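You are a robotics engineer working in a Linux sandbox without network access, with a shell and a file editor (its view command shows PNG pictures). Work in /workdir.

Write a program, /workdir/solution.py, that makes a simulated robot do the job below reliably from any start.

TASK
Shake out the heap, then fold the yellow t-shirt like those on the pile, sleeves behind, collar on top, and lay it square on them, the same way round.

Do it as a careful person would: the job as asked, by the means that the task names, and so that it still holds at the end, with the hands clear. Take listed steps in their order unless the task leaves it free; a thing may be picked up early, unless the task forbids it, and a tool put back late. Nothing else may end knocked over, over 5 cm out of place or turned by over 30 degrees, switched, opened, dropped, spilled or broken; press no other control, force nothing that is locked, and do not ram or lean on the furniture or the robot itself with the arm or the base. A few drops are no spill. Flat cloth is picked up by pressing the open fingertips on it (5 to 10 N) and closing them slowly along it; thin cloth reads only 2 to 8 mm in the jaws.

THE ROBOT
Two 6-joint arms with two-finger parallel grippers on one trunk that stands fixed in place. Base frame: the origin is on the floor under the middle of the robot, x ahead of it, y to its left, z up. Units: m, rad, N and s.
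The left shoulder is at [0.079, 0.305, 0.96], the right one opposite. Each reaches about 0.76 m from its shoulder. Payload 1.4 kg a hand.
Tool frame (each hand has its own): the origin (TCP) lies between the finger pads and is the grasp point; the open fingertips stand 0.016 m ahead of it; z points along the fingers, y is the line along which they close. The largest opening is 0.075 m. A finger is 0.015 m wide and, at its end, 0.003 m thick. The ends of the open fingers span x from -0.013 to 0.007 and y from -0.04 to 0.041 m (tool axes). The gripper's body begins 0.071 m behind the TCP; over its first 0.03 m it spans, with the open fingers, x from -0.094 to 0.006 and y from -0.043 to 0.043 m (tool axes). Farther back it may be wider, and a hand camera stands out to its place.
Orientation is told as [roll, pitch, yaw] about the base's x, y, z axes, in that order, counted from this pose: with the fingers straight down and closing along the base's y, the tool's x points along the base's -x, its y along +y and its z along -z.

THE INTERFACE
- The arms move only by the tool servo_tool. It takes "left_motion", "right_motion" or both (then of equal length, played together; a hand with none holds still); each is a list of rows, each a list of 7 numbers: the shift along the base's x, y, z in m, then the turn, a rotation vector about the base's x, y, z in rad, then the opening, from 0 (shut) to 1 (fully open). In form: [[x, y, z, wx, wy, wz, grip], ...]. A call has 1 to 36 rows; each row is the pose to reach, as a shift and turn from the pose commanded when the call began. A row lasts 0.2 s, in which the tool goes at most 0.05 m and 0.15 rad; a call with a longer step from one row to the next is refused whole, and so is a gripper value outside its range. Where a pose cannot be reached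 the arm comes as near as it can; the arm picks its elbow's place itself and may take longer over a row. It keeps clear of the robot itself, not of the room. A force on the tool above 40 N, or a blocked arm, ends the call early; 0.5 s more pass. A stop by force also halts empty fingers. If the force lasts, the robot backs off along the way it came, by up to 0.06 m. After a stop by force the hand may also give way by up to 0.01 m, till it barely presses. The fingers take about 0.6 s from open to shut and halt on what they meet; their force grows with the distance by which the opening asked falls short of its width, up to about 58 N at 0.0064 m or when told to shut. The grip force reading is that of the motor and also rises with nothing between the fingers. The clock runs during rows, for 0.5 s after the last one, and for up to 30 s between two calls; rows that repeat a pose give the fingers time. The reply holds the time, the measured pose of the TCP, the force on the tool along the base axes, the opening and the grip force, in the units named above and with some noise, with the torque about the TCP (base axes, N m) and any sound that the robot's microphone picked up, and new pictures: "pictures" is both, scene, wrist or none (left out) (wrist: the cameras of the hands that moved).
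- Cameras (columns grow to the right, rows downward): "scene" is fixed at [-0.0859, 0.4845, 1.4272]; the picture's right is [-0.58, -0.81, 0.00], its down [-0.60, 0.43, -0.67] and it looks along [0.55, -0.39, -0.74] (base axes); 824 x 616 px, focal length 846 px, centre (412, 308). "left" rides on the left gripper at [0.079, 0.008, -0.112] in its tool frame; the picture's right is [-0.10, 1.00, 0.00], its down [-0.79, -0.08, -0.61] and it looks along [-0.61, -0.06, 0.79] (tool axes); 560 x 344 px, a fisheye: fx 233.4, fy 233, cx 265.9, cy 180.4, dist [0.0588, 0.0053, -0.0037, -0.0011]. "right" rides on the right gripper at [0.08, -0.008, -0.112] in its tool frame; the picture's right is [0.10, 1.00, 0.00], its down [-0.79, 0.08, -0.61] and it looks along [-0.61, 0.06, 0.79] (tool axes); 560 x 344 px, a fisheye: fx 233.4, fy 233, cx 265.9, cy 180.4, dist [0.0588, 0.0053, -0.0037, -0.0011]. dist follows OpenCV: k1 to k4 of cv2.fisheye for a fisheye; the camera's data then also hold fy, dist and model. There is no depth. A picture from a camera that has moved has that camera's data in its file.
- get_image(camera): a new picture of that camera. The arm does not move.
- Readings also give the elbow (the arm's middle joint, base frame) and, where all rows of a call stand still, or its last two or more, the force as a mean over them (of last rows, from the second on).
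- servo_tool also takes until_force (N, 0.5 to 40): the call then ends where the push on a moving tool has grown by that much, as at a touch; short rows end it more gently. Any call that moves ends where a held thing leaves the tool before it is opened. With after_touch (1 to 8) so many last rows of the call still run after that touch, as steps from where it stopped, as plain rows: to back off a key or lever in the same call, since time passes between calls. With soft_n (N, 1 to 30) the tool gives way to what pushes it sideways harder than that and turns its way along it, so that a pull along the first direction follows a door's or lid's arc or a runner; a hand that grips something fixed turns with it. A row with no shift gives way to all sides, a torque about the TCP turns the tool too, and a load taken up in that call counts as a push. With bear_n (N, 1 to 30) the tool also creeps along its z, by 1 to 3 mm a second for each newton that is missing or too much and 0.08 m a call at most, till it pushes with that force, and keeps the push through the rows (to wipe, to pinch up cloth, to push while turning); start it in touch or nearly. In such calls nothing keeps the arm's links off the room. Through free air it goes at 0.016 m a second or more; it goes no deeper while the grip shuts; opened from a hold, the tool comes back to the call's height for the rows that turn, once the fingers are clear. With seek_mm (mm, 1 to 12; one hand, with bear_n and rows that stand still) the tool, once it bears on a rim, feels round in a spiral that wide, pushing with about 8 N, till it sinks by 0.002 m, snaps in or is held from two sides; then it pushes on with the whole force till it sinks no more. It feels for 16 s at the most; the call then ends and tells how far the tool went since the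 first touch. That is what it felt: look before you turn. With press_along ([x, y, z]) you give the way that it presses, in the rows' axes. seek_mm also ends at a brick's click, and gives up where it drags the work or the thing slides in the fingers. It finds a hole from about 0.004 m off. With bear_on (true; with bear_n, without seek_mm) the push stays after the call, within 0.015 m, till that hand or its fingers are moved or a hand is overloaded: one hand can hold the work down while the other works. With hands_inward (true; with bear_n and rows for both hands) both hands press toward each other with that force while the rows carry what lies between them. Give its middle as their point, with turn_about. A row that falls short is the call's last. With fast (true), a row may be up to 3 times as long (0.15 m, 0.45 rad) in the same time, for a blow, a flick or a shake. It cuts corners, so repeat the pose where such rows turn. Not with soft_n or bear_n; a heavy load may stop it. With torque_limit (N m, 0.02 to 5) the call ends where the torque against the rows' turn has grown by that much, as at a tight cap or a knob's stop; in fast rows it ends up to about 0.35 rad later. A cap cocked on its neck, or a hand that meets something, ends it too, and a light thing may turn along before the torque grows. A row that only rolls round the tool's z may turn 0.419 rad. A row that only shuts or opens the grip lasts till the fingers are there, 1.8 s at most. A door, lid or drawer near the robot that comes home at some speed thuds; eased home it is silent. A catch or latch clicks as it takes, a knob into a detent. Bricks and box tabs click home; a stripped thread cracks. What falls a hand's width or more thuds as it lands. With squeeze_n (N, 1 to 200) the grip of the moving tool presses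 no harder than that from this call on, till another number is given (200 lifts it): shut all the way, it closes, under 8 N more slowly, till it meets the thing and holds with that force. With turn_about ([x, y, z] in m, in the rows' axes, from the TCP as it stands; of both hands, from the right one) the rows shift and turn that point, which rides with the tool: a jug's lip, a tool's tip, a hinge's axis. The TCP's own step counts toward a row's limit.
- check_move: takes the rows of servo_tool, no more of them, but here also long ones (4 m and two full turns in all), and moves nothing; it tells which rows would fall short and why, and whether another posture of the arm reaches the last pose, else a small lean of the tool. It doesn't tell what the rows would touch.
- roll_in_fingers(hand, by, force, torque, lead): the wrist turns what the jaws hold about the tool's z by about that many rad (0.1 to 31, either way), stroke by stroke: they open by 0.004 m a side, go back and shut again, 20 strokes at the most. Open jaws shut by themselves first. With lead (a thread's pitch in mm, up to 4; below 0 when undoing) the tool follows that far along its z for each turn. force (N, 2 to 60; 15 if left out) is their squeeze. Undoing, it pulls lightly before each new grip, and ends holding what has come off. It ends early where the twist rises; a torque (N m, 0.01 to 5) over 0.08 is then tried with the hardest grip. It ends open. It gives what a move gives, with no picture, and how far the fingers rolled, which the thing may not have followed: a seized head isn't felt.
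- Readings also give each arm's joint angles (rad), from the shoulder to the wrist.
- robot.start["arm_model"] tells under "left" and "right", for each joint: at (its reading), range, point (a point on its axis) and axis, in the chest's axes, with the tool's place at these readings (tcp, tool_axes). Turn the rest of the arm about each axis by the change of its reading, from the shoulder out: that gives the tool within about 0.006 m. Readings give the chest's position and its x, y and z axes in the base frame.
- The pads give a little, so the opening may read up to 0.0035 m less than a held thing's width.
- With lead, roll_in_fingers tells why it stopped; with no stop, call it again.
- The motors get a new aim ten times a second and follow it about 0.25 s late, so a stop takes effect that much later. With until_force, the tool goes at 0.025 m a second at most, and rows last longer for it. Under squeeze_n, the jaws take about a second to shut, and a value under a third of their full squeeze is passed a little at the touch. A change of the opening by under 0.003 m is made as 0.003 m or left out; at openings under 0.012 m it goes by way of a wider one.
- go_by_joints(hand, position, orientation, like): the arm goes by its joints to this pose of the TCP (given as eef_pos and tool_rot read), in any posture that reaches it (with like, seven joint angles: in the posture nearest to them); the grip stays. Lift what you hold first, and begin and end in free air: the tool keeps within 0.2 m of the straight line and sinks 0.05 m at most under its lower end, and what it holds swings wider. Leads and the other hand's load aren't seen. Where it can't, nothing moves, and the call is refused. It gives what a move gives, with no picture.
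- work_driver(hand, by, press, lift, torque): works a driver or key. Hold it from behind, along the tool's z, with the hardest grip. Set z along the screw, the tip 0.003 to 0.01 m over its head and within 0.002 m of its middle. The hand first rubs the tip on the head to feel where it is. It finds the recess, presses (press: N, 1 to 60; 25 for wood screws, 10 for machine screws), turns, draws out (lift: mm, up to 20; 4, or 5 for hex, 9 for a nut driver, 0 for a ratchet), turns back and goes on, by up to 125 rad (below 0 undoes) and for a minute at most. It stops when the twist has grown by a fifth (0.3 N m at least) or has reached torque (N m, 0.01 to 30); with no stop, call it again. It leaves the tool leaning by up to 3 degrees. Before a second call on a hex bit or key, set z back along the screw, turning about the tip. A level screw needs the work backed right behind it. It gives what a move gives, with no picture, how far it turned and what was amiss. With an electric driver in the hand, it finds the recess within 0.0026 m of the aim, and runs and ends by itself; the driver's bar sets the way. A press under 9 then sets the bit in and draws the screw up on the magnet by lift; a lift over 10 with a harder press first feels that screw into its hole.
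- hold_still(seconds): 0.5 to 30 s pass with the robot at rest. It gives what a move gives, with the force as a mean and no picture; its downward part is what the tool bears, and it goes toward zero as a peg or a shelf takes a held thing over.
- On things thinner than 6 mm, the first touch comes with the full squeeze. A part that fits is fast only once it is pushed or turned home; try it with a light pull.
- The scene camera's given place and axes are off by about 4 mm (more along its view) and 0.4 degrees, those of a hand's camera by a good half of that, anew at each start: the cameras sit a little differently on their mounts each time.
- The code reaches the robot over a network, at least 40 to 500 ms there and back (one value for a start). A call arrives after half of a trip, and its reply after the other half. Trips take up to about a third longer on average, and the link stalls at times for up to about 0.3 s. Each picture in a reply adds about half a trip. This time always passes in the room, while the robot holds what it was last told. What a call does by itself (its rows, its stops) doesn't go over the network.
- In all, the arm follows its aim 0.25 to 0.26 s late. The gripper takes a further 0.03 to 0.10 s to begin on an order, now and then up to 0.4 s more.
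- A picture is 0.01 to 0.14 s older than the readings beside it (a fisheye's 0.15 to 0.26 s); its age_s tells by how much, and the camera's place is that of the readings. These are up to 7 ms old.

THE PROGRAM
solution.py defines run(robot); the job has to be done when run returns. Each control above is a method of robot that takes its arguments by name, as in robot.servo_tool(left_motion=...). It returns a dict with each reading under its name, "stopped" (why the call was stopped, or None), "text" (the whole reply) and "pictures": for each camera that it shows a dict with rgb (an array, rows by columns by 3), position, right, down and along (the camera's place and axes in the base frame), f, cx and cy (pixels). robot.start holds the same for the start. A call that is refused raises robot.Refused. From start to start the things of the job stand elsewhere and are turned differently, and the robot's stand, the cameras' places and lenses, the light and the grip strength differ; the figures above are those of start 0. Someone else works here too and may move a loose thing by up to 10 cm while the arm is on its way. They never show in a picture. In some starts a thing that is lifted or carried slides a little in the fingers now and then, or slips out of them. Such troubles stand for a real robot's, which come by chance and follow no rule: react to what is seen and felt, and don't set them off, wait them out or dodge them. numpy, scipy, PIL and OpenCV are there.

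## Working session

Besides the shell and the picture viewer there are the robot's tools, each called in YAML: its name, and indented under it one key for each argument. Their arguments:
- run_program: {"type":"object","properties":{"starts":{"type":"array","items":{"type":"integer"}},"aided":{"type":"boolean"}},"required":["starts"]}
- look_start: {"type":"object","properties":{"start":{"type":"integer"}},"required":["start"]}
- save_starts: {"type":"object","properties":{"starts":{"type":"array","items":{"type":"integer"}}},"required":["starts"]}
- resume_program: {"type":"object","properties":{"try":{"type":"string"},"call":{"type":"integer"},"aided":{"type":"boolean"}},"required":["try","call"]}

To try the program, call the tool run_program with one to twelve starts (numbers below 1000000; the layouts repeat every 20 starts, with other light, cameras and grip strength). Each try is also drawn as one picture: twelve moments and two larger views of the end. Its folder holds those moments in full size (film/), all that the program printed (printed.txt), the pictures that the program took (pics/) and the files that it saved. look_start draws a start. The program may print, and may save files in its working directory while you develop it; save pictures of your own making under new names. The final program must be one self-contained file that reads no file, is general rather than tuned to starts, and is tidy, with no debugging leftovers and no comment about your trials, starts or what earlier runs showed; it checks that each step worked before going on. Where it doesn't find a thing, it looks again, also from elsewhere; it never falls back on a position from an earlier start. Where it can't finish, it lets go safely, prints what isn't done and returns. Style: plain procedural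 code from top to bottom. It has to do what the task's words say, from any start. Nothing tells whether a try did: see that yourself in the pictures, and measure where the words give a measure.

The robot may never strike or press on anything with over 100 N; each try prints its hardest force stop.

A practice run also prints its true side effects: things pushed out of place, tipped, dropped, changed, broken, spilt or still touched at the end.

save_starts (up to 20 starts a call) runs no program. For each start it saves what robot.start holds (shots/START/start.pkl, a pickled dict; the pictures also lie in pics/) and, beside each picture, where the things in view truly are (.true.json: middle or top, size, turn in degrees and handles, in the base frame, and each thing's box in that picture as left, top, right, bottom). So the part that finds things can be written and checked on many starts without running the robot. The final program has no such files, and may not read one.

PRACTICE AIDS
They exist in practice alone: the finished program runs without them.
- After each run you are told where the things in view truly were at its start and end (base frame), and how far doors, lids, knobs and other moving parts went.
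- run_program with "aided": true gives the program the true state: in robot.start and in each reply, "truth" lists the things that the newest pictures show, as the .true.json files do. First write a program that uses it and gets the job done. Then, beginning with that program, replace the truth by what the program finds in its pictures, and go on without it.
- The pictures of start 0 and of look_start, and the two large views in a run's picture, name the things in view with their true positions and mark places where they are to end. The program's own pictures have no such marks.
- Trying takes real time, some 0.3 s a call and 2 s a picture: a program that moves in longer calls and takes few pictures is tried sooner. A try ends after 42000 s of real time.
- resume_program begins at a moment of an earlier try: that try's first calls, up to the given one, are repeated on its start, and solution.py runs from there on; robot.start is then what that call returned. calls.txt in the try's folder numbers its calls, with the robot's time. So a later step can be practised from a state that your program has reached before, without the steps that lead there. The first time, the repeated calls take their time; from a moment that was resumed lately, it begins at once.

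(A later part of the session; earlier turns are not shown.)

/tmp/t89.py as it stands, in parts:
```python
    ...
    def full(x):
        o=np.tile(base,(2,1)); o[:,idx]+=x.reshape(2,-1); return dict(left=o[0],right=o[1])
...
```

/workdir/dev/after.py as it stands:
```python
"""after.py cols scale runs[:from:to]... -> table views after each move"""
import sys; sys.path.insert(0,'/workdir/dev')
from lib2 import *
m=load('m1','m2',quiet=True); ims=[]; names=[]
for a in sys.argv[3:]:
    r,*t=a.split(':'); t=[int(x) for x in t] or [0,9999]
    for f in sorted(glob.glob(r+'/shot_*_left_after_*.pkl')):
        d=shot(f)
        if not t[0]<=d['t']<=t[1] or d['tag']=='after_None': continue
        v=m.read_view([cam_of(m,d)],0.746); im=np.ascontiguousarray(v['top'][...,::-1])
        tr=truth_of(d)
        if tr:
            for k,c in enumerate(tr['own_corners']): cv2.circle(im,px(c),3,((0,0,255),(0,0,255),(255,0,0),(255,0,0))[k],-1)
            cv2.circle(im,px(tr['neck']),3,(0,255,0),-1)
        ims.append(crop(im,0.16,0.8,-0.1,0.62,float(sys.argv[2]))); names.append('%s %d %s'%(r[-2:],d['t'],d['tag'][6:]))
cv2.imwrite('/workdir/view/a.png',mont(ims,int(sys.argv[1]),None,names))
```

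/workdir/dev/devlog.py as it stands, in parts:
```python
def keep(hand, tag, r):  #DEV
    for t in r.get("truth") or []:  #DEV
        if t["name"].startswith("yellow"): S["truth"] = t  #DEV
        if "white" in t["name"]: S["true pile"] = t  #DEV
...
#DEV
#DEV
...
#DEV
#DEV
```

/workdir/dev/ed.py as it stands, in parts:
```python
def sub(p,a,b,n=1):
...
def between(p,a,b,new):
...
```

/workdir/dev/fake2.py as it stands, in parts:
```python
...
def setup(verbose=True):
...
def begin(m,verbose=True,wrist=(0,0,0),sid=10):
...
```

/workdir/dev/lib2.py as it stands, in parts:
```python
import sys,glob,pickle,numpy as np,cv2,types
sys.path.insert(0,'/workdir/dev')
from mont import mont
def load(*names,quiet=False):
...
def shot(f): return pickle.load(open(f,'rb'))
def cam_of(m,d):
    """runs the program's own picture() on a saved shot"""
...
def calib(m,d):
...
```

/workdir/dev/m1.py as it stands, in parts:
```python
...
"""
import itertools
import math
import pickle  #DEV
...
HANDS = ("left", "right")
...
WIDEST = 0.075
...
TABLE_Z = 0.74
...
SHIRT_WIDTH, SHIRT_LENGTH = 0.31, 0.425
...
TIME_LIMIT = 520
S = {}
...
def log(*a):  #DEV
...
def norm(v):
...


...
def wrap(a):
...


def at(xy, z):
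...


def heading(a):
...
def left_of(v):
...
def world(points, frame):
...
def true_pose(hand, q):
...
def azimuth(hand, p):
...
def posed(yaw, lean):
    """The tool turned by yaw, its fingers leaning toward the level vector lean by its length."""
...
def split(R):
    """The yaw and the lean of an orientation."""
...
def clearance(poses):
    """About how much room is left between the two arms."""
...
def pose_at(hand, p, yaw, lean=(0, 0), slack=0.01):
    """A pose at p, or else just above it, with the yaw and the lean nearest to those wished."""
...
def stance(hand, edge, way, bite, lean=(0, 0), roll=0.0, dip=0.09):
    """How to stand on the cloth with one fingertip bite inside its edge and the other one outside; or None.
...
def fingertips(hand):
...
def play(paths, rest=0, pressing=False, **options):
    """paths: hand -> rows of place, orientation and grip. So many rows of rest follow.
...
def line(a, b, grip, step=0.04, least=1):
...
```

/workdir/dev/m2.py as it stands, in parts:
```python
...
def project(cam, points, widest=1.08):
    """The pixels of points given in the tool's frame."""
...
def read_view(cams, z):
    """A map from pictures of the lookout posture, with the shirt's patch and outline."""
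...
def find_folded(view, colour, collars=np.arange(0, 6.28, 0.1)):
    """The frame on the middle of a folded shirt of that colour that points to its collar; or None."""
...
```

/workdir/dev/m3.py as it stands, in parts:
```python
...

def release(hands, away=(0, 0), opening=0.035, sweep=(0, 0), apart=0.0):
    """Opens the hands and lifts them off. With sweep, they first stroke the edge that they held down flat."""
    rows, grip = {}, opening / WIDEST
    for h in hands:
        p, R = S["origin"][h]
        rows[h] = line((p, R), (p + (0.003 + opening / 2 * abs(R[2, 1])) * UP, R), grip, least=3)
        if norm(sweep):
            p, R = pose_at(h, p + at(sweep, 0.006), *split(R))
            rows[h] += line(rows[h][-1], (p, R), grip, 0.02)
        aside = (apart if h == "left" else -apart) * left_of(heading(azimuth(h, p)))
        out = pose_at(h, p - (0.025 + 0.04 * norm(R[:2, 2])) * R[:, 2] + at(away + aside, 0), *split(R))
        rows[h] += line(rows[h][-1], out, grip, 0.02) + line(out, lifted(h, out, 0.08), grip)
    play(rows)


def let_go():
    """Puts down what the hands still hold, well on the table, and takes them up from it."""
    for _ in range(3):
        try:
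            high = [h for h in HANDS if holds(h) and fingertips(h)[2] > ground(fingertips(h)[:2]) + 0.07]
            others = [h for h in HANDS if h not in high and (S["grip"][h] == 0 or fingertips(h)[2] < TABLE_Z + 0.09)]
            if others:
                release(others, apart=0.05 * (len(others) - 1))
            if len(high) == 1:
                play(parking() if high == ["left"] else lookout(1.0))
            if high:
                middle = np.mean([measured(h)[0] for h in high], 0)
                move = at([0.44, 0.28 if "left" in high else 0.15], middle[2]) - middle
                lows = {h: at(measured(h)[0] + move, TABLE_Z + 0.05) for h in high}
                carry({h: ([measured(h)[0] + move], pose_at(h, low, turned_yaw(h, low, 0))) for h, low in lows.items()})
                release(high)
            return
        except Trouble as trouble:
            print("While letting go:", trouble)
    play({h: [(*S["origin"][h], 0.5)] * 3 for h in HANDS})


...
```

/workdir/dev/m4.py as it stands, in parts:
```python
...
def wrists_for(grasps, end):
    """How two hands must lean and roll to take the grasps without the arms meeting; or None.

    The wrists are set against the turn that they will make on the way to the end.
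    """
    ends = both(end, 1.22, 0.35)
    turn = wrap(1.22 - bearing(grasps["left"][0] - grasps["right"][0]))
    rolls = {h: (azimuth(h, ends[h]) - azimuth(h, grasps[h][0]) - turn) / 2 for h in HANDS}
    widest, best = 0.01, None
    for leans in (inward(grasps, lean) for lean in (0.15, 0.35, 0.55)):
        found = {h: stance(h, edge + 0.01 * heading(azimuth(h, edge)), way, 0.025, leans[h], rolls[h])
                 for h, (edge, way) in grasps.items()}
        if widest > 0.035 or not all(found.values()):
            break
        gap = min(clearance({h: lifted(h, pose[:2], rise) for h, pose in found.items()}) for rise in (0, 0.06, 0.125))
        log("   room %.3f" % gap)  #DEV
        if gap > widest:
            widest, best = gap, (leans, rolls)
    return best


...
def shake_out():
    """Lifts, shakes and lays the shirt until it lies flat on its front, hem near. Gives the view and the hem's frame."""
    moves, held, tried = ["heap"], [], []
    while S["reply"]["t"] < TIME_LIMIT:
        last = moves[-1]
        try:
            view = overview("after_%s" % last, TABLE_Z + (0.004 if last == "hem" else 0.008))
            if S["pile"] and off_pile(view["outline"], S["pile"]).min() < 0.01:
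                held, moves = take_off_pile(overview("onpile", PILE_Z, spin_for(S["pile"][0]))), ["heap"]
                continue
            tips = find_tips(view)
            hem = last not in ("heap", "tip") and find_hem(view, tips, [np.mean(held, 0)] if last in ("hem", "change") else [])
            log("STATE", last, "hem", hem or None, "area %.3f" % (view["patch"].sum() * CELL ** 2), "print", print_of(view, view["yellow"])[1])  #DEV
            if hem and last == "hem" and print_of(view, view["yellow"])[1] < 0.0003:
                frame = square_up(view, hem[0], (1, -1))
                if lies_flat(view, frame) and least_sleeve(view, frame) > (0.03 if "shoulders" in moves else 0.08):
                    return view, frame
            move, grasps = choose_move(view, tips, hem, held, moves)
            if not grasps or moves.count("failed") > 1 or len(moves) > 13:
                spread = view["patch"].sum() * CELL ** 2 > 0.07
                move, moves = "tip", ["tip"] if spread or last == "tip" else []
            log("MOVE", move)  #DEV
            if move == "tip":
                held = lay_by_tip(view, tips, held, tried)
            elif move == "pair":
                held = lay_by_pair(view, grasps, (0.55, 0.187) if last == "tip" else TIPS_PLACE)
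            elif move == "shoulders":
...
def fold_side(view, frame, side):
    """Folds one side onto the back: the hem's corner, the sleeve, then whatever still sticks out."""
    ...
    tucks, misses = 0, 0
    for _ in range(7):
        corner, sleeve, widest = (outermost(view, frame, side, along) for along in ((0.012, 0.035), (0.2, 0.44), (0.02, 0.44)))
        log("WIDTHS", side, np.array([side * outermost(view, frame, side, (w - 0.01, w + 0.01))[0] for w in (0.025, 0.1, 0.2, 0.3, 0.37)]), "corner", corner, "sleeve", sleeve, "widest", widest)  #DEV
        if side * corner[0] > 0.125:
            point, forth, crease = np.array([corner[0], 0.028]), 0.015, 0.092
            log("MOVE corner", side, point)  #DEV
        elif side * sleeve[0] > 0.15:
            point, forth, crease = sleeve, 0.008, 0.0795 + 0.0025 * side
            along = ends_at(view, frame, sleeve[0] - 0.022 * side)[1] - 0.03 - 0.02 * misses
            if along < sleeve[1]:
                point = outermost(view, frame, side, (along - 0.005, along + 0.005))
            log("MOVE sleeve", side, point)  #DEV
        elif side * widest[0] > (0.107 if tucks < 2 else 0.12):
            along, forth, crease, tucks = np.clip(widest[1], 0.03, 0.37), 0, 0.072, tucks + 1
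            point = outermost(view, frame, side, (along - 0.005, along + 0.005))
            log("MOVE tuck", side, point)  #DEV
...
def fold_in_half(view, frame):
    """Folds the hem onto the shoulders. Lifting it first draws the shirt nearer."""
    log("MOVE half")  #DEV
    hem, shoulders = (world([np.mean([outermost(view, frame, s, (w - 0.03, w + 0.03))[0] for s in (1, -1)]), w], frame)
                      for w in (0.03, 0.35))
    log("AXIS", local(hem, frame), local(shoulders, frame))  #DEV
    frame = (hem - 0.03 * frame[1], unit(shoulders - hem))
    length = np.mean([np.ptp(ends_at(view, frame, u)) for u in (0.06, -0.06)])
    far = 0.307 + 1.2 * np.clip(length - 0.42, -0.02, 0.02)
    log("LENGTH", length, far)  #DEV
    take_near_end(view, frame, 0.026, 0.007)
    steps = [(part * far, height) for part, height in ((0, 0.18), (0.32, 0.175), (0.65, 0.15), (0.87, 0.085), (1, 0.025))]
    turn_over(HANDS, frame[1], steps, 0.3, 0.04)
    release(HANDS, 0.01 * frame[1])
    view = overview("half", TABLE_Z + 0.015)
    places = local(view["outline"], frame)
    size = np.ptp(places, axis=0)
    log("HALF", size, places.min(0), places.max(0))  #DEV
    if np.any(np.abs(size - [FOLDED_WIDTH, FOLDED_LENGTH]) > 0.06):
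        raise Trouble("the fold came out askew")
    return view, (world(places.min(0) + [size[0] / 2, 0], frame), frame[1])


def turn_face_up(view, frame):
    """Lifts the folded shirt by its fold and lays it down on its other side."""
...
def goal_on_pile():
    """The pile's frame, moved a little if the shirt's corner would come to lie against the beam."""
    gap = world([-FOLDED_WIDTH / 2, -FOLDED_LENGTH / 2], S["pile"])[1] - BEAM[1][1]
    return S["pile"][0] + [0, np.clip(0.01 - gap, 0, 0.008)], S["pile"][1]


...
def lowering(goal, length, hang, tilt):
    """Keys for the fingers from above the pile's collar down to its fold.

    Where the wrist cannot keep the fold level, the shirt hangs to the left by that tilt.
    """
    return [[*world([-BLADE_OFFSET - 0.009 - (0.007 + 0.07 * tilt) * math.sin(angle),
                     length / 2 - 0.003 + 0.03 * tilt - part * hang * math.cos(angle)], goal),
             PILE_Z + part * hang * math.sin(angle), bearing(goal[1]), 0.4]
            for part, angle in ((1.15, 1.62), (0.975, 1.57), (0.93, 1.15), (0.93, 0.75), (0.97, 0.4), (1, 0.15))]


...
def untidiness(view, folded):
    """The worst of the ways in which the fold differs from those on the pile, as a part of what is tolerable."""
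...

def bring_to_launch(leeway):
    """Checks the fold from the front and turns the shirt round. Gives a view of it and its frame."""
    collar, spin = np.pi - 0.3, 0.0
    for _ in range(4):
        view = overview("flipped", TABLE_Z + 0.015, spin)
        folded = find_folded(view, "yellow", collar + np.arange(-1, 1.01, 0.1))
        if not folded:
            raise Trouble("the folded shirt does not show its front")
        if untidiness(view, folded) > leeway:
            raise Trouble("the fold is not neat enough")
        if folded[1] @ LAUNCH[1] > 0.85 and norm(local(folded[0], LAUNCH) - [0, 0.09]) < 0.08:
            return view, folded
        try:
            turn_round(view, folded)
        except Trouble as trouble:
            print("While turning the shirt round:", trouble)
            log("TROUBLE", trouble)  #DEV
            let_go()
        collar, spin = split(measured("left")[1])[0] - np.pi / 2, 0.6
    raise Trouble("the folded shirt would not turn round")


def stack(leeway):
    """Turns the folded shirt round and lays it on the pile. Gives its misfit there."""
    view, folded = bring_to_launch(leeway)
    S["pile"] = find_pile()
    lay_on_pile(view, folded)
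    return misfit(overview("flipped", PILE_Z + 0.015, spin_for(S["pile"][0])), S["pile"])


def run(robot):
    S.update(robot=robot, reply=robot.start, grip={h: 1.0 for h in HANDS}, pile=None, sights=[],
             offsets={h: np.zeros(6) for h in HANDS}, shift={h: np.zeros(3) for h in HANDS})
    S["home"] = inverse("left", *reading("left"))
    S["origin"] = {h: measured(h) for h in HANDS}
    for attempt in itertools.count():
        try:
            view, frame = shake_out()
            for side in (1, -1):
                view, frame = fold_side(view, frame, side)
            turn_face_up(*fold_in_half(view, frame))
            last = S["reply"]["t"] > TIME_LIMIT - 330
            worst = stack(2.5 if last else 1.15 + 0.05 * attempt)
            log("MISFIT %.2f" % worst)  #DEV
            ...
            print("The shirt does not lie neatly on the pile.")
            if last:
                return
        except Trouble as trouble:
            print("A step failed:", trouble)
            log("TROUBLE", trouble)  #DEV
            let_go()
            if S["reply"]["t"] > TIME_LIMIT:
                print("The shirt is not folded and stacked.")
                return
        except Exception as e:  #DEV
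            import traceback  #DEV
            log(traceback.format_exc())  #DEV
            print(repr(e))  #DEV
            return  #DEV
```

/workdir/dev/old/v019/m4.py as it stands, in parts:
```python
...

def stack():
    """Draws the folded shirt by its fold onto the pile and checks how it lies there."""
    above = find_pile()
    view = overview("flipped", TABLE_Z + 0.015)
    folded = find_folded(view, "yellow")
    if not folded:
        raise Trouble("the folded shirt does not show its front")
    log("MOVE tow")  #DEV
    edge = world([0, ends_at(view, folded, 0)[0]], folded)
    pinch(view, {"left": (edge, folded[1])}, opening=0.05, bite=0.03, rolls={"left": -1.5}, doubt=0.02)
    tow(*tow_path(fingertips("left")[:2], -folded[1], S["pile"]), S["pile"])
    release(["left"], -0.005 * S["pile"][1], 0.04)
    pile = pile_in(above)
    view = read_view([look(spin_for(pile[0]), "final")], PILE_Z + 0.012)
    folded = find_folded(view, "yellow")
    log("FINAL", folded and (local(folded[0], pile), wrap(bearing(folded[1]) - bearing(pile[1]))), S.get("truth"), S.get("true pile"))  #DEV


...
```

View /workdir/view/a.png

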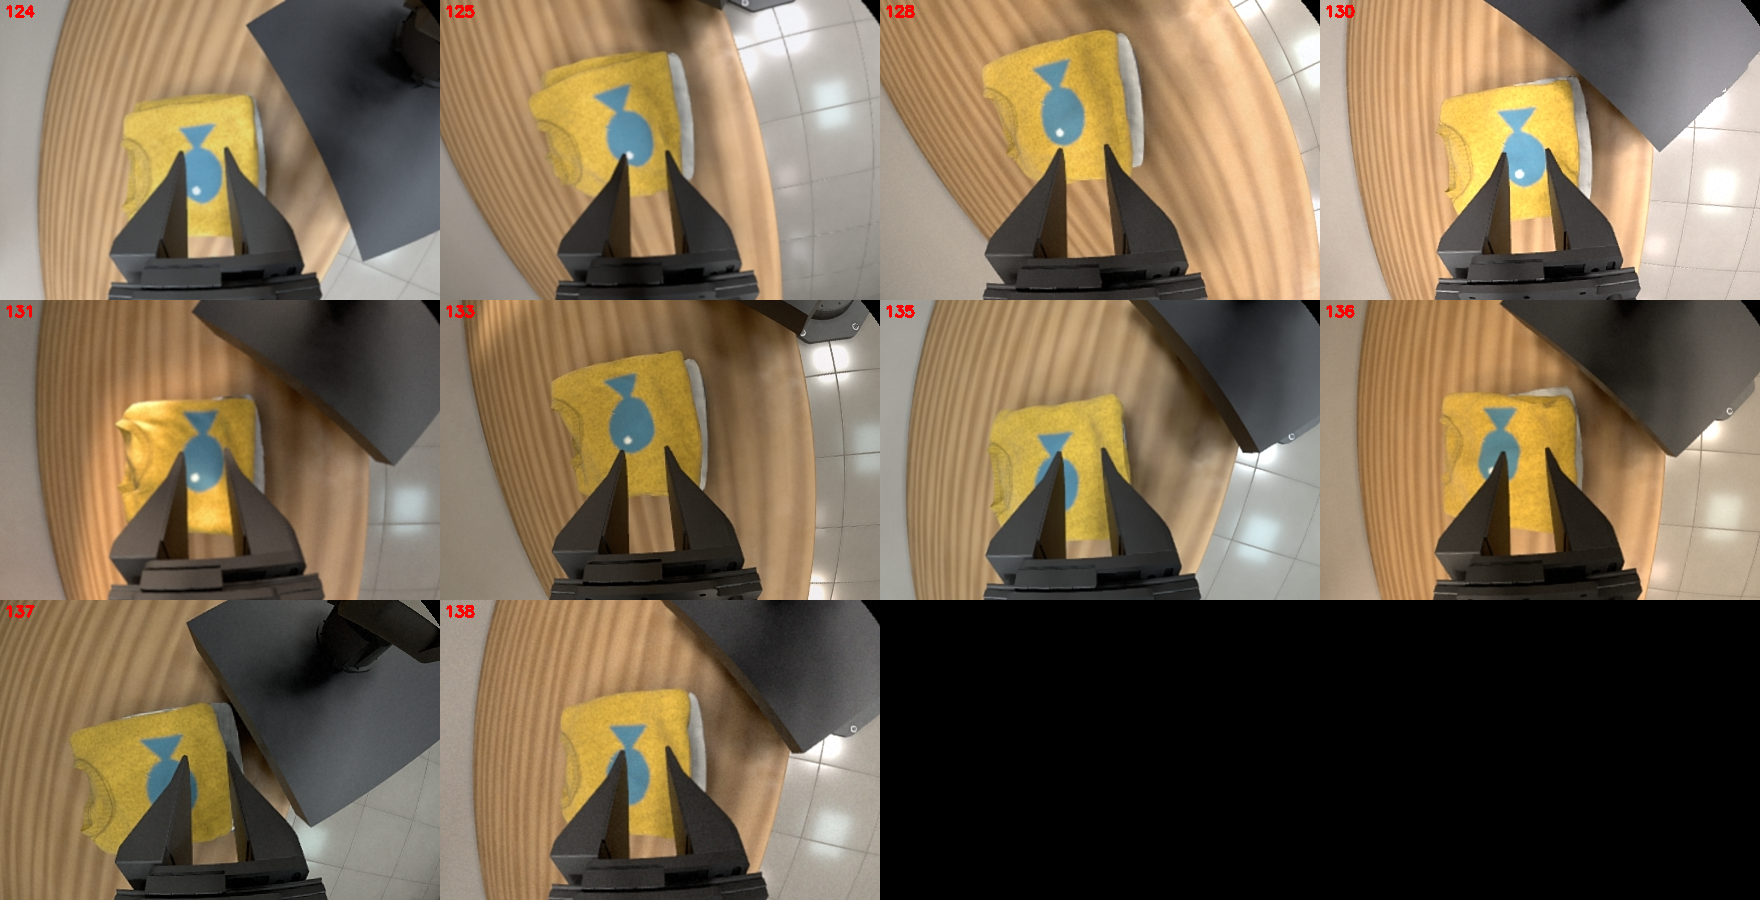

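```bash
cd /workdir; cat /tmp/t82.py | head -30; for d in runs/050_*; do python - $d <<'E'
import sys,re
d=sys.argv[1]; L=open(d+'/log.txt').read().split('\n'); out=[]
for i,l in enumerate(L):
    if l.startswith('WIDTHS') and not L[i+1].startswith(('MOVE corner','MOVE sleeve')): out.append(re.sub(r'\s+',' ',l[7:l.index(']')+1])+' w'+re.sub(r'\s+',' ',l[l.index('widest')+6:]))
    if l.startswith(('LENGTH','TILT','AXIS')): out.append(re.sub(r'(\.\d{3})\d+',r'\1',re.sub(r'\s+',' ',l)))
print(d[-3:],' | '.join(out))
E
done; python /tmp/t75.py runs/050_* 2>&1 | tail -12
```

```text
import sys,re,glob,numpy as np,pickle
np.set_printoptions(precision=3,suppress=True,linewidth=200)
M0=np.array([-0.212,0.773,0.601])
def arr(s): return np.array(s.replace(',',' ').split(),float)
rec=[]
for r in sorted(glob.glob('runs/04[238]_*')):
    L=open(r+'/log.txt').read().split('\n'); eps=np.zeros(3); cur=None
    for l in L:
        if l.startswith('eps'): eps=arr(l.strip()[5:-1])
        if l.startswith('WIDTHS'):
            side=int(l.split()[1]); A=[arr(x) for x in re.findall(r'\[([^\]]*)\]',l)]
            if cur and cur['side']==side:
                cur.update(after=A[0],corner=A[1],sleeve=A[2],widest=A[3],d=M0@eps); rec.append(cur)
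            cur=None; before=A[0]
        k=re.match(r'MOVE (corner|sleeve|tuck) (-?1) \[([^\]]*)\]',l)
        if k: cur=dict(run=r[5:8],s=r.split('start')[1],kind=k[1],side=int(k[2]),pt=arr(k[3]),empty=0,before=before,fail=0)
        if cur and l.startswith('PINCH'): cur['r']=float(re.search(r' r ([\d.]+)',l)[1]); cur['op']=float(l.split()[-1])
        if cur and l.startswith('EMPTY'): cur['empty']+=1
        if cur and l.startswith('TROUBLE'): cur['fail']=1
pickle.dump(rec,open('/tmp/folds.pkl','wb'))
for kind in ('corner','sleeve','tuck'):
  for side in (1,-1):
    print(kind,side)
    for q in sorted([q for q in rec if q['kind']==kind and q['side']==side],key=lambda q:q['d']):
        if q['run']=='042': continue
        print('  %s %3s d%+.2f r%.2f op%.0f e%d%s u%.0f,%.0f'%(q['run'][1:],q['s'],q['d'],q.get('r',0),q.get('op',0)*1000,q['empty'],'F' if q['fail'] else ' ',abs(q['pt'][0])*1000,q['pt'][1]*1000),(q['after']*1000).astype(int), 'max %.0f@%.0f'%(abs(q['widest'][0])*1000,q['widest'][1]*1000) if kind!='corner' else '')
121 
124 1 [0.092 0.096 0.092 0.093 0.094] w [0.099 0.092] | -1 [0.091 0.094 0.091 0.083 0.08 ] w [-0.094 0.116] | AXIS [0.002 0.03 ] [0.006 0.35 ] | LENGTH 0.427 0.316 | TILT 3.716e-17
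125 1 [0.083 0.082 0.084 0.085 0.086] w [0.086 0.229] | -1 [0.09 0.098 0.096 0.089 0.087] w [-0.098 0.149] | AXIS [-0.006 0.03 ] [-0.001 0.35 ] | LENGTH 0.423 0.311 | TILT 0.104
128 1 [0.088 0.087 0.087 0.086 0.084] w [0.089 0.207] | -1 [0.092 0.096 0.097 0.091 0.087] w [-0.097 0.156] | AXIS [-0.004 0.03 ] [-0.004 0.35 ] | LENGTH 0.432 0.322 | TILT 0.160
129 
130 1 [0.083 0.088 0.091 0.092 0.092] w [0.093 0.267] | -1 [0.07 0.077 0.078 0.082 0.083] w [-0.084 0.329] | AXIS [0.009 0.03 ] [0.005 0.35 ] | LENGTH 0.426 0.315 | TILT 0
131 1 [0.056 0.065 0.071 0.076 0.08 ] w [0.08 0.358] | -1 [0.1 0.099 0.096 0.09 0.089] w [-0.101 0.1 ] | AXIS [-0.023 0.03 ] [-0.006 0.35 ] | LENGTH 0.432 0.322 | TILT 4.062e-17
133 1 [0.084 0.08 0.078 0.086 0.089] w [0.089 0.358] | -1 [0.096 0.1 0.095 0.085 0.087] w [-0.1 0.107] | AXIS [-0.008 0.03 ] [0.001 0.35 ] | LENGTH 0.425 0.313 | TILT 0.062
135 1 [0.095 0.098 0.097 0.095 0.091] w [0.099 0.176] | -1 [0.054 0.066 0.079 0.087 0.092] w [-0.093 0.367] | AXIS [0.02 0.03] [-0. 0.35] | LENGTH 0.415 0.302 | TILT 0
136 1 [0.085 0.086 0.075 0.083 0.089] w [0.091 0.356] | -1 [0.087 0.091 0.085 0.083 0.083] w [-0.091 0.083] | AXIS [-0.001 0.03 ] [0.001 0.35 ] | LENGTH 0.413 0.299 | TILT 0
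137 1 [0.088 0.096 0.096 0.099 0.101] w [0.102 0.344] | -1 [0.07 0.08 0.083 0.079 0.079] w [-0.084 0.2 ] | AXIS [0.01 0.03] [0.01 0.35] | LENGTH 0.428 0.316 | TILT 0
138 1 [0.094 0.107 0.105 0.105 0.099] w [0.107 0.209] | -1 [0.076 0.081 0.084 0.081 0.079] w [-0.085 0.228] | AXIS [0.011 0.03 ] [0.011 0.35 ] | LENGTH 0.433 0.323 | TILT 0
100 pal0.54:1.4(8) pal0.53:1.7(9)
101 par0.60:0.0(14) par0.60:1.8(9) pal0.58:0.0(9) pal0.57:0.0(9) shl0.60:0.0(9) sll0.61:0.0(8) sll0.60:0.0(12) har0.62:1.3(14)
102 her0.53:1.8(10) her0.55:0.0(5) her0.54:1.8(11) her0.54:0.0(9) hal0.28:1.8(11) hal0.30:1.6(13)
103 shl0.61:0.0(11) her0.49:1.8(12) her0.49:0.0(8)
105 til0.40:1.9(14) til0.40:0.0(11) pal0.56:0.0(11) pal0.55:1.9(11) her0.62:1.9(6) shl0.57:0.0(13) shl0.56:0.0(11) shl0.54:1.9(7) her0.51:1.3(9) her0.52:1.3(8) sll0.59:0.0(10) sll0.59:0.8(14) tul0.61:1.8(12) tul0.61:1.8(13) sll0.54:1.9(14) sll0.54:1.8(8)
106 hel0.26:1.9(6) hel0.27:1.6(6)
107 flr0.60:1.7(6) flr0.61:1.2(7)
108 her0.49:1.9(9) har0.57:0.0(9) har0.58:0.0(8) har0.58:0.0(5)
112 til0.34:1.6(14) til0.33:1.3(13) pal0.46:1.9(13) pal0.45:0.0(12) sll0.56:0.0(13) sll0.56:0.0(10)
113 pal0.58:0.0(10) par0.58:1.6(9) pal0.51:1.6(9) pal0.50:1.6(13) pal0.54:1.6(10) pal0.53:1.6(14) shl0.62:0.0(12) shl0.60:0.0(14) col0.33:0.0(15) col0.32:0.0(11) col0.31:1.6(13) sll0.60:0.0(11) sll0.59:0.0(10)
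114 
119 til0.41:1.9(14) til0.40:1.5(10) par0.61:1.9(14) par0.62:1.9(12) par0.52:1.5(9) par0.52:1.9(7) til0.48:1.9(10) til0.48:1.9(7)
```

```bash
cd /workdir; cat > /tmp/t99.py <<'E'
"""last side view, half view, first flipped view of each run, rectified"""
import sys; sys.path.insert(0,'/workdir/dev')
from lib2 import *
m=load('m1','m2',quiet=True); ims=[];names=[]
def rect(d,fr,z,hw,w0,w1,s=0.0013):
    cam=cam_of(m,d); W=m.world(np.stack(np.meshgrid(np.arange(hw,-hw,-s),np.arange(w1,w0,-s)),-1),fr)
    p,R=m.true_pose('left',cam['joints'])
    pix=m.project(cam,(np.dstack([W,np.full(W.shape[:2],z)])-p)@R).astype(np.float32)
    im=np.ascontiguousarray(cv2.remap(cam['rgb'],pix[...,0],pix[...,1],cv2.INTER_CUBIC)[...,::-1])
    for u in (0.0945,-0.0945): cv2.line(im,(int((hw-u)/s),0),(int((hw-u)/s),999),(0,0,255),1)
    return im
rs=[r for r in sys.argv[1:] if glob.glob(r+'/shot_*_left_half.pkl')]
rows=[[],[],[]]
for r in rs:
    d=shot(sorted(glob.glob(r+'/shot_*_left_half.pkl'))[-1]); fr=d['frame']
    rows[0].append(rect(shot(sorted(glob.glob(r+'/shot_*_left_side.pkl'))[-1]),fr,0.748,0.125,-0.03,0.46))
    cv2.putText(rows[0][-1],r[-3:],(2,14),0,0.5,(0,0,255),2)
    rows[1].append(rect(d,fr,0.755,0.125,0.11,0.42))
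    d=shot(sorted(glob.glob(r+'/shot_*_left_flipped.pkl'))[0]); f2=m.find_folded(m.read_view([cam_of(m,d)],0.755),'yellow')
    rows[2].append(rect(d,f2,0.755,0.125,-0.15,0.15))
cv2.imwrite('/workdir/view/a.png',np.vstack([np.hstack(r) for r in rows]))
E
python /tmp/t99.py runs/050_*
```

```text
(no output)
```

View /workdir/view/a.png

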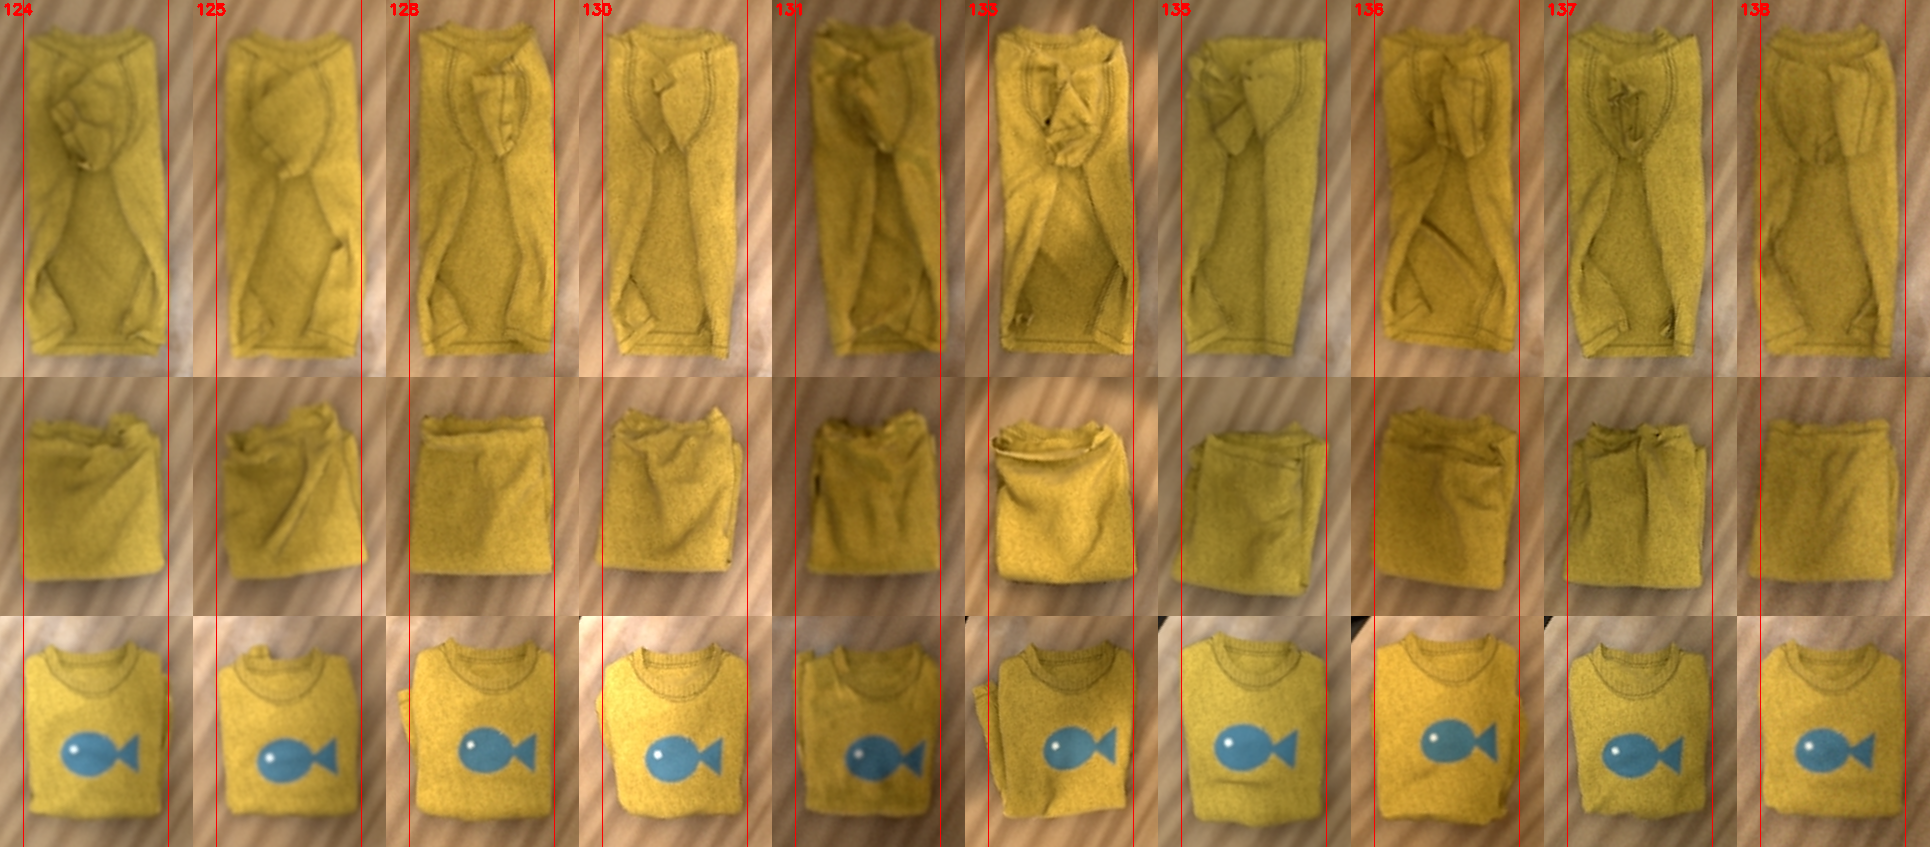

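```bash
cd /workdir; python - <<'E'
import sys,re,glob; sys.path.insert(0,'/workdir/dev')
from lib2 import *
np.set_printoptions(precision=3,suppress=True,linewidth=200)
R=[]
for d in sorted(glob.glob('runs/04[2-8]_*')+glob.glob('runs/050_*')):
    try: L=open(d+'/log.txt').read().split('\n')
    except: continue
    cur=None
    for i,l in enumerate(L):
        if l.startswith('LENGTH'): cur=dict(run=d[5:8]+'_'+d.split('start')[1],len=float(l.split()[1]),far=float(l.split()[2]),e='',r=[])
        if cur and l.startswith('EMPTY') and 'half' not in cur: cur['e']+=''.join(h[0] for h in re.findall('left|right',l))
        if cur and l.startswith('PINCH') and 'half' not in cur: cur['r'].append(l.split()[-1])
        if cur and l.startswith('HALF'): cur['half']=[float(x) for x in re.findall(r'-?\d+\.\d*',l)]; R.append(cur)
        if cur and l.startswith('CHECK sizes') and 'half' in cur: cur.setdefault('chk',[]).append([float(x) for x in re.findall(r'-?\d+\.\d*',l)][1])
for c in sorted(R,key=lambda c:c['len']): print(c['run'],'len %.3f far %.3f'%(c['len'],c['far']),'fold at %.3f end %.3f size %.3f'%(c['half'][3],c['half'][5],c['half'][1]),c['e'],c['r'],c.get('chk',''))
m=load('m1','m2',quiet=True); calib(m,shot(glob.glob('runs/050_start121/shot_020*')[0]))
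for a,b in (((0.293,0.115,0.818),(0.546,0.005,0.851)),((0.293,0.115,0.789),(0.546,0.005,0.848)),((0.291,0.115,0.806),(0.546,0.005,0.848)),((0.293,0.115,0.82),(0.546,0.005,0.82)),((0.289,0.117,0.836),(0.545,-0.018,0.856))):
    print(m.clearance({'left':(np.array(a),m.posed(-0.424,(0.164,0.025))),'right':(np.array(b),m.posed(2.4 if b[1]>0 else 2.2,(0.467,-0.171)))}))
for f in glob.glob('runs/050_start121/shot_01[789]*hover*'):
    d=shot(f); print(f[-25:],d['pose'][0],m.split(d['pose'][1]),np.array(d['q']))
E
```

```text
048_107 len 0.399 far 0.283 fold at 0.145 end 0.361 size 0.216  ['0.044', '0.044'] 
042_59 len 0.408 far 0.289 fold at 0.152 end 0.375 size 0.223  ['0.044', '0.044'] 
043_66 len 0.409 far 0.294 fold at 0.140 end 0.359 size 0.220  ['0.044', '0.044'] 
043_82 len 0.412 far 0.297 fold at 0.152 end 0.367 size 0.215  ['0.044', '0.044'] 
048_114 len 0.413 far 0.298 fold at 0.164 end 0.375 size 0.211  ['0.044', '0.044'] 
050_136 len 0.414 far 0.299 fold at 0.145 end 0.381 size 0.236  ['0.044', '0.044'] [0.021, 0.011, 0.018]
042_50 len 0.414 far 0.296 fold at 0.151 end 0.366 size 0.214  ['0.044', '0.044'] 
043_68 len 0.414 far 0.299 fold at 0.147 end 0.367 size 0.220  ['0.044', '0.044'] 
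050_135 len 0.416 far 0.302 fold at 0.138 end 0.365 size 0.227  ['0.044', '0.044'] [0.022, 0.022, 0.024]
043_79 len 0.416 far 0.303 fold at 0.141 end 0.367 size 0.226  ['0.044', '0.044'] 
048_102 len 0.417 far 0.303 fold at 0.148 end 0.374 size 0.226 l ['0.044', '0.044'] 
042_55 len 0.418 far 0.301 fold at 0.150 end 0.365 size 0.215  ['0.044', '0.044'] 
043_67 len 0.419 far 0.305 fold at 0.147 end 0.364 size 0.217  ['0.044', '0.044'] 
043_79 len 0.419 far 0.305 fold at 0.144 end 0.364 size 0.220  ['0.044', '0.044'] 
042_49 len 0.419 far 0.302 fold at 0.161 end 0.404 size 0.242  ['0.044', '0.075'] 
042_44 len 0.419 far 0.303 fold at 0.145 end 0.373 size 0.228  ['0.044', '0.044'] 
048_101 len 0.420 far 0.306 fold at 0.152 end 0.386 size 0.234 r ['0.044', '0.044'] 
043_65 len 0.420 far 0.307 fold at 0.167 end 0.393 size 0.226  ['0.044', '0.044'] 
048_106 len 0.420 far 0.307 fold at 0.162 end 0.381 size 0.218  ['0.044', '0.056'] 
050_125 len 0.424 far 0.311 fold at 0.158 end 0.386 size 0.228  ['0.044', '0.044'] [-0.006, -0.007, -0.001]
048_100 len 0.424 far 0.312 fold at 0.136 end 0.353 size 0.217  ['0.044', '0.044'] 
050_133 len 0.426 far 0.314 fold at 0.150 end 0.365 size 0.215  ['0.044', '0.044'] [0.001, 0.005, 0.003]
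050_130 len 0.427 far 0.315 fold at 0.167 end 0.380 size 0.214 lr ['0.044', '0.044'] [-0.003, -0.009, -0.008]
050_124 len 0.428 far 0.316 fold at 0.157 end 0.374 size 0.217  ['0.044', '0.056'] [0.003, -0.005, -0.001]
048_112 len 0.428 far 0.316 fold at 0.152 end 0.375 size 0.222  ['0.044', '0.044'] 
048_119 len 0.428 far 0.317 fold at 0.172 end 0.390 size 0.218  ['0.044', '0.044'] 
050_137 len 0.428 far 0.317 fold at 0.145 end 0.360 size 0.215  ['0.044', '0.044'] [-0.002, -0.0, -0.004]
042_58 len 0.429 far 0.315 fold at 0.162 end 0.379 size 0.216  ['0.044', '0.044'] 
042_57 len 0.431 far 0.318 fold at 0.145 end 0.362 size 0.217  ['0.044', '0.044'] 
043_73 len 0.433 far 0.322 fold at 0.171 end 0.389 size 0.218  ['0.044', '0.044'] 
050_128 len 0.433 far 0.322 fold at 0.163 end 0.373 size 0.210  ['0.044', '0.044'] [0.009, 0.003, 0.007]
050_131 len 0.433 far 0.322 fold at 0.163 end 0.376 size 0.213  ['0.044', '0.044'] [-0.001, -0.006, -0.001]
050_138 len 0.433 far 0.323 fold at 0.153 end 0.367 size 0.214  ['0.044', '0.069'] [0.003, -0.002, -0.001]
048_105 len 0.434 far 0.324 fold at 0.162 end 0.383 size 0.221  ['0.044', '0.044'] 
048_103 len 0.438 far 0.328 fold at 0.184 end 0.441 size 0.258  ['0.044', '0.044'] 
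043_71 len 0.440 far 0.331 fold at 0.178 end 0.400 size 0.222 l ['0.044', '0.044'] 
043_76 len 0.441 far 0.331 fold at 0.194 end 0.438 size 0.244  ['0.044', '0.056'] 
-0.01560974035062622
-0.006619708562226323
-0.008974532945308311
-0.029896792864865032
-0.005722614141862717
ot_017_128_left_hover.pkl [0.291 0.108 0.82 ] (-0.41267859939983437, array([0.196, 0.003])) [0.723 0.318 0.    2.117 0.562 1.702 0.298]
t_019_130_right_hover.pkl [0.547 0.004 0.851] (2.3422684809347247, array([ 0.472, -0.162])) [ 0.752  1.124  0.     0.784  0.983  2.007 -1.648]
t_018_128_right_hover.pkl [0.547 0.004 0.851] (2.3422684809347247, array([ 0.472, -0.162])) [ 0.752  1.124  0.     0.784  0.983  2.007 -1.648]
```

```bash
cd /workdir; cat > /tmp/t100.py <<'E'
import sys; sys.path.insert(0,'/workdir/dev')
from fake2 import *
np.set_printoptions(precision=3,suppress=True,linewidth=220)
m=setup(); m.log=print
r=begin(m,False,(0.056,-0.009,0),1)
way=np.array([0.406,0.914]); g={'left':(np.array([0.299,0.114]),way),'right':(np.array([0.547,0.007]),way)}
leans,rolls=m.wrists_for(g,m.HEM_PLACE); print(leans,rolls)
for out,b in ((0.01,0.025),(0,0.022)):
    f={h:m.stance(h,e+out*m.heading(m.azimuth(h,e)),w,b,leans[h],rolls[h]) for h,(e,w) in g.items()}
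    print({h:(p[0],m.split(p[1])) for h,p in f.items()},m.clearance({h:p[:2] for h,p in f.items()}))
E
python /tmp/t100.py
```

```text
   room 0.035
   room 0.053
{'left': array([ 0.321, -0.139]), 'right': array([-0.321,  0.139])} {'left': 1.350840343973919, 'right': 1.088045532162263}
{'left': (array([0.306, 0.11 , 0.757]), (-0.430712652038333, array([ 0.292, -0.034]))), 'right': (array([0.559, 0.013, 0.757]), (-0.14391720905485955, array([0.566, 0.014])))} 0.056068153317134765
{'left': (array([0.298, 0.115, 0.757]), (-0.42433583603554076, array([0.164, 0.025]))), 'right': (array([0.547, 0.007, 0.76 ]), (2.601055079483561, array([ 0.467, -0.171])))} -0.02808370659019728
```

```bash
cd /workdir; head -12 runs/050_start138/calls.txt | cut -c1-250; ls runs/050_start138/pics | wc -l; ls runs/050_start138/pics | tail -8; ls runs/050_start138/shot* | wc -l; cat runs/050_start138/pics/$(ls runs/050_start138/pics | grep json | tail -1) | cut -c1-700; cat dev/ed.py; df -h /workdir | tail -1
```

```text
1 3.8 s servo_tool
2 3.9 s get_image
3 8.0 s servo_tool
4 8.1 s get_image
5 9.5 s servo_tool
6 9.6 s get_image
7 11.1 s servo_tool
8 12.7 s servo_tool
9 14.8 s servo_tool
10 17.1 s servo_tool
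11 20.1 s servo_tool
12 20.2 s get_image
170
336_left.json
336_left.png
339_left.json
339_left.png
341_left.json
341_left.png
347_left.json
347_left.png
82
{"position": [0.1176, 0.6055, 1.3486], "right": [0.3583, -0.6395, -0.6801], "down": [-0.6757, -0.6804, 0.2838], "along": [-0.6443, 0.3578, -0.676], "f": 233.4, "cx": 265.9, "cy": 180.4, "fy": 233.0, "dist": [0.0588, 0.0053, -0.0037, -0.0011], "model": "fisheye", "age_s": 0.204}
def sub(p,a,b,n=1):
    p='/workdir/dev/%s.py'%p
    s=open(p).read(); assert s.count(a)>=1,(p,a); assert n==0 or s.count(a)==1,('many',p,a); open(p,'w').write(s.replace(a,b))
def between(p,a,b,new):
    p='/workdir/dev/%s.py'%p
    s=open(p).read(); i=s.index(a); j=s.index(b,i+1) if b else len(s); open(p,'w').write(s[:i]+new+s[j:])
/dev/vda        252G  7.0G   75G   9% /
```

```bash
cd /workdir; mkdir -p dev/old/v050; cp dev/m[1-4].py dev/devlog.py dev/old/v050/; python - <<'E'
import sys; sys.path.insert(0,'/workdir/dev')
from ed import *
sub('m4','''            widest, best = gap, (leans, rolls)
''','''            widest, best = gap, (leans, {h: wrap(split(R)[0] - azimuth(h, p)) for h, (p, R, _, _) in found.items()})
''')
sub('m3','''def release(hands, away=(0, 0), opening=0.035, sweep=(0, 0), apart=0.0):
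    """Opens the hands and lifts them off. With sweep, they first stroke the edge that they held down flat."""
    rows, grip = {}, opening / WIDEST
''','''def parting():
    """The step for the left hand that gives the arms the most room, if the right one steps the other way."""
    def room_after(step):
        return clearance({h: (p + at(step if h == "left" else -step, 0), R) for h, (p, R) in S["origin"].items()})

    return max(0.045 * heading(np.arange(0, 6.2, 0.4)), key=room_after)


def release(hands, away=(0, 0), opening=0.035, sweep=(0, 0), apart=False):
    """Opens the hands and lifts them off. With sweep, they first stroke the edge that they held down flat."""
    rows, grip = {}, opening / WIDEST
    aside = parting() if apart else np.zeros(2)
''')
sub('m3','''        aside = (apart if h == "left" else -apart) * left_of(heading(azimuth(h, p)))
        out = pose_at(h, p - (0.025 + 0.04 * norm(R[:2, 2])) * R[:, 2] + at(away + aside, 0), *split(R))
''','''        step = away + (aside if h == "left" else -aside)
        out = pose_at(h, p - (0.025 + 0.04 * norm(R[:2, 2])) * R[:, 2] + at(step, 0), *split(R))
''')
sub('m3','''            others = [h for h in HANDS if h not in high and (S["grip"][h] == 0 or fingertips(h)[2] < TABLE_Z + 0.09)]
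            if others:
                release(others, apart=0.05 * (len(others) - 1))
''','''            crowded = clearance(S["origin"]) < 0.03
            others = [h for h in HANDS if h not in high and (crowded or S["grip"][h] == 0 or fingertips(h)[2] < TABLE_Z + 0.09)]
            if others:
                release(others, apart=crowded)
''')
sub('m3','''    play({h: [(*S["origin"][h], 0.5)] * 3 for h in HANDS})
''','''    with contextlib.suppress(Trouble):
        play({h: [(*S["origin"][h], 0.5)] * 3 for h in HANDS})
''')
sub('m1','import itertools\n','import contextlib\nimport itertools\n')
sub('m4','length / 2 - 0.003 + 0.03 * tilt','length / 2 - 0.007 + 0.03 * tilt')
sub('m4','np.clip(0.01 - gap, 0, 0.008)','np.clip(0.013 - gap, 0, 0.011)')
sub('m4','far = 0.307 + 1.2 * np.clip(length - 0.42, -0.02, 0.02)','far = 0.311 + 0.6 * np.clip(length - SHIRT_LENGTH, -0.015, 0.015)')
sub('m4','0.008, 0.0795 + 0.0025 * side','0.008, 0.078 + 0.0025 * side')
sub('m4','''def bring_to_launch(leeway):''','''def tolerance():
    """The misfit from which it is better to begin again. It grows as the time for that runs out."""
    return np.interp(TIME_LIMIT - S["reply"]["t"], [100, 200, 350, 600], [3, 1.5, 1.15, 0.95])


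def bring_to_launch():''')
sub('m4','if untidiness(view, folded) > leeway:','if untidiness(view, folded) > 1.3 * tolerance():')
sub('m4','def stack(leeway):','def stack():')
sub('m4','bring_to_launch(leeway)','bring_to_launch()')
between('m4','    for attempt in itertools.count():','        except Exception as e:','''    while S["reply"]["t"] < TIME_LIMIT:
        try:
            view, frame = shake_out()
            for side in (1, -1):
                view, frame = fold_side(view, frame, side)
            turn_face_up(*fold_in_half(view, frame))
            worst = stack()
            log("MISFIT %.2f" % worst)  #DEV
            print("The shirt lies folded on the pile." if worst < 0.95 else "The shirt is on the pile, but not neatly enough.")
            if worst < tolerance():
                return
        except (Trouble, ValueError) as trouble:
            print("A step failed:", trouble)
            log("TROUBLE", trouble)  #DEV
            let_go()
''')
open('/workdir/dev/m4.py','a').write('    print("The shirt is not folded and stacked.")\n')
E
tail -32 dev/m4.py; python /tmp/t100.py
```

```text
    view, folded = bring_to_launch()
    S["pile"] = find_pile()
    lay_on_pile(view, folded)
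    return misfit(overview("flipped", PILE_Z + 0.015, spin_for(S["pile"][0])), S["pile"])


def run(robot):
    S.update(robot=robot, reply=robot.start, grip={h: 1.0 for h in HANDS}, pile=None, sights=[],
             offsets={h: np.zeros(6) for h in HANDS}, shift={h: np.zeros(3) for h in HANDS})
    S["home"] = inverse("left", *reading("left"))
    S["origin"] = {h: measured(h) for h in HANDS}
    while S["reply"]["t"] < TIME_LIMIT:
        try:
            view, frame = shake_out()
            for side in (1, -1):
                view, frame = fold_side(view, frame, side)
            turn_face_up(*fold_in_half(view, frame))
            worst = stack()
            log("MISFIT %.2f" % worst)  #DEV
            print("The shirt lies folded on the pile." if worst < 0.95 else "The shirt is on the pile, but not neatly enough.")
            if worst < tolerance():
                return
        except (Trouble, ValueError) as trouble:
            print("A step failed:", trouble)
            log("TROUBLE", trouble)  #DEV
            let_go()
        except Exception as e:  #DEV
            import traceback  #DEV
            log(traceback.format_exc())  #DEV
            print(repr(e))  #DEV
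            return  #DEV
    print("The shirt is not folded and stacked.")
   room 0.035
   room 0.053
{'left': array([ 0.321, -0.139]), 'right': array([-0.321,  0.139])} {'left': 0.2254447882492583, 'right': -0.7036177430468249}
{'left': (array([0.306, 0.11 , 0.757]), (-0.430712652038333, array([ 0.292, -0.034]))), 'right': (array([0.559, 0.013, 0.757]), (-0.14391720905485955, array([0.566, 0.014])))} 0.056068153317134765
{'left': (array([0.298, 0.115, 0.757]), (-0.42433583603554076, array([0.164, 0.025]))), 'right': (array([0.546, 0.008, 0.757]), (-0.3439172090548607, array([ 0.558, -0.099])))} 0.03835635037602294
```

```bash
cd /workdir; python dev/after.py 11 0.5 runs/050_start124:50 runs/050_start128:50 runs/050_start131:120 runs/050_start136:80 runs/050_start138:50
```

```text
Traceback (most recent call last):
  File "/workdir/dev/after.py", line 9, in <module>
    if not t[0]<=d['t']<=t[1] or d['tag']=='after_None': continue
                         ~^^^
IndexError: list index out of range
```

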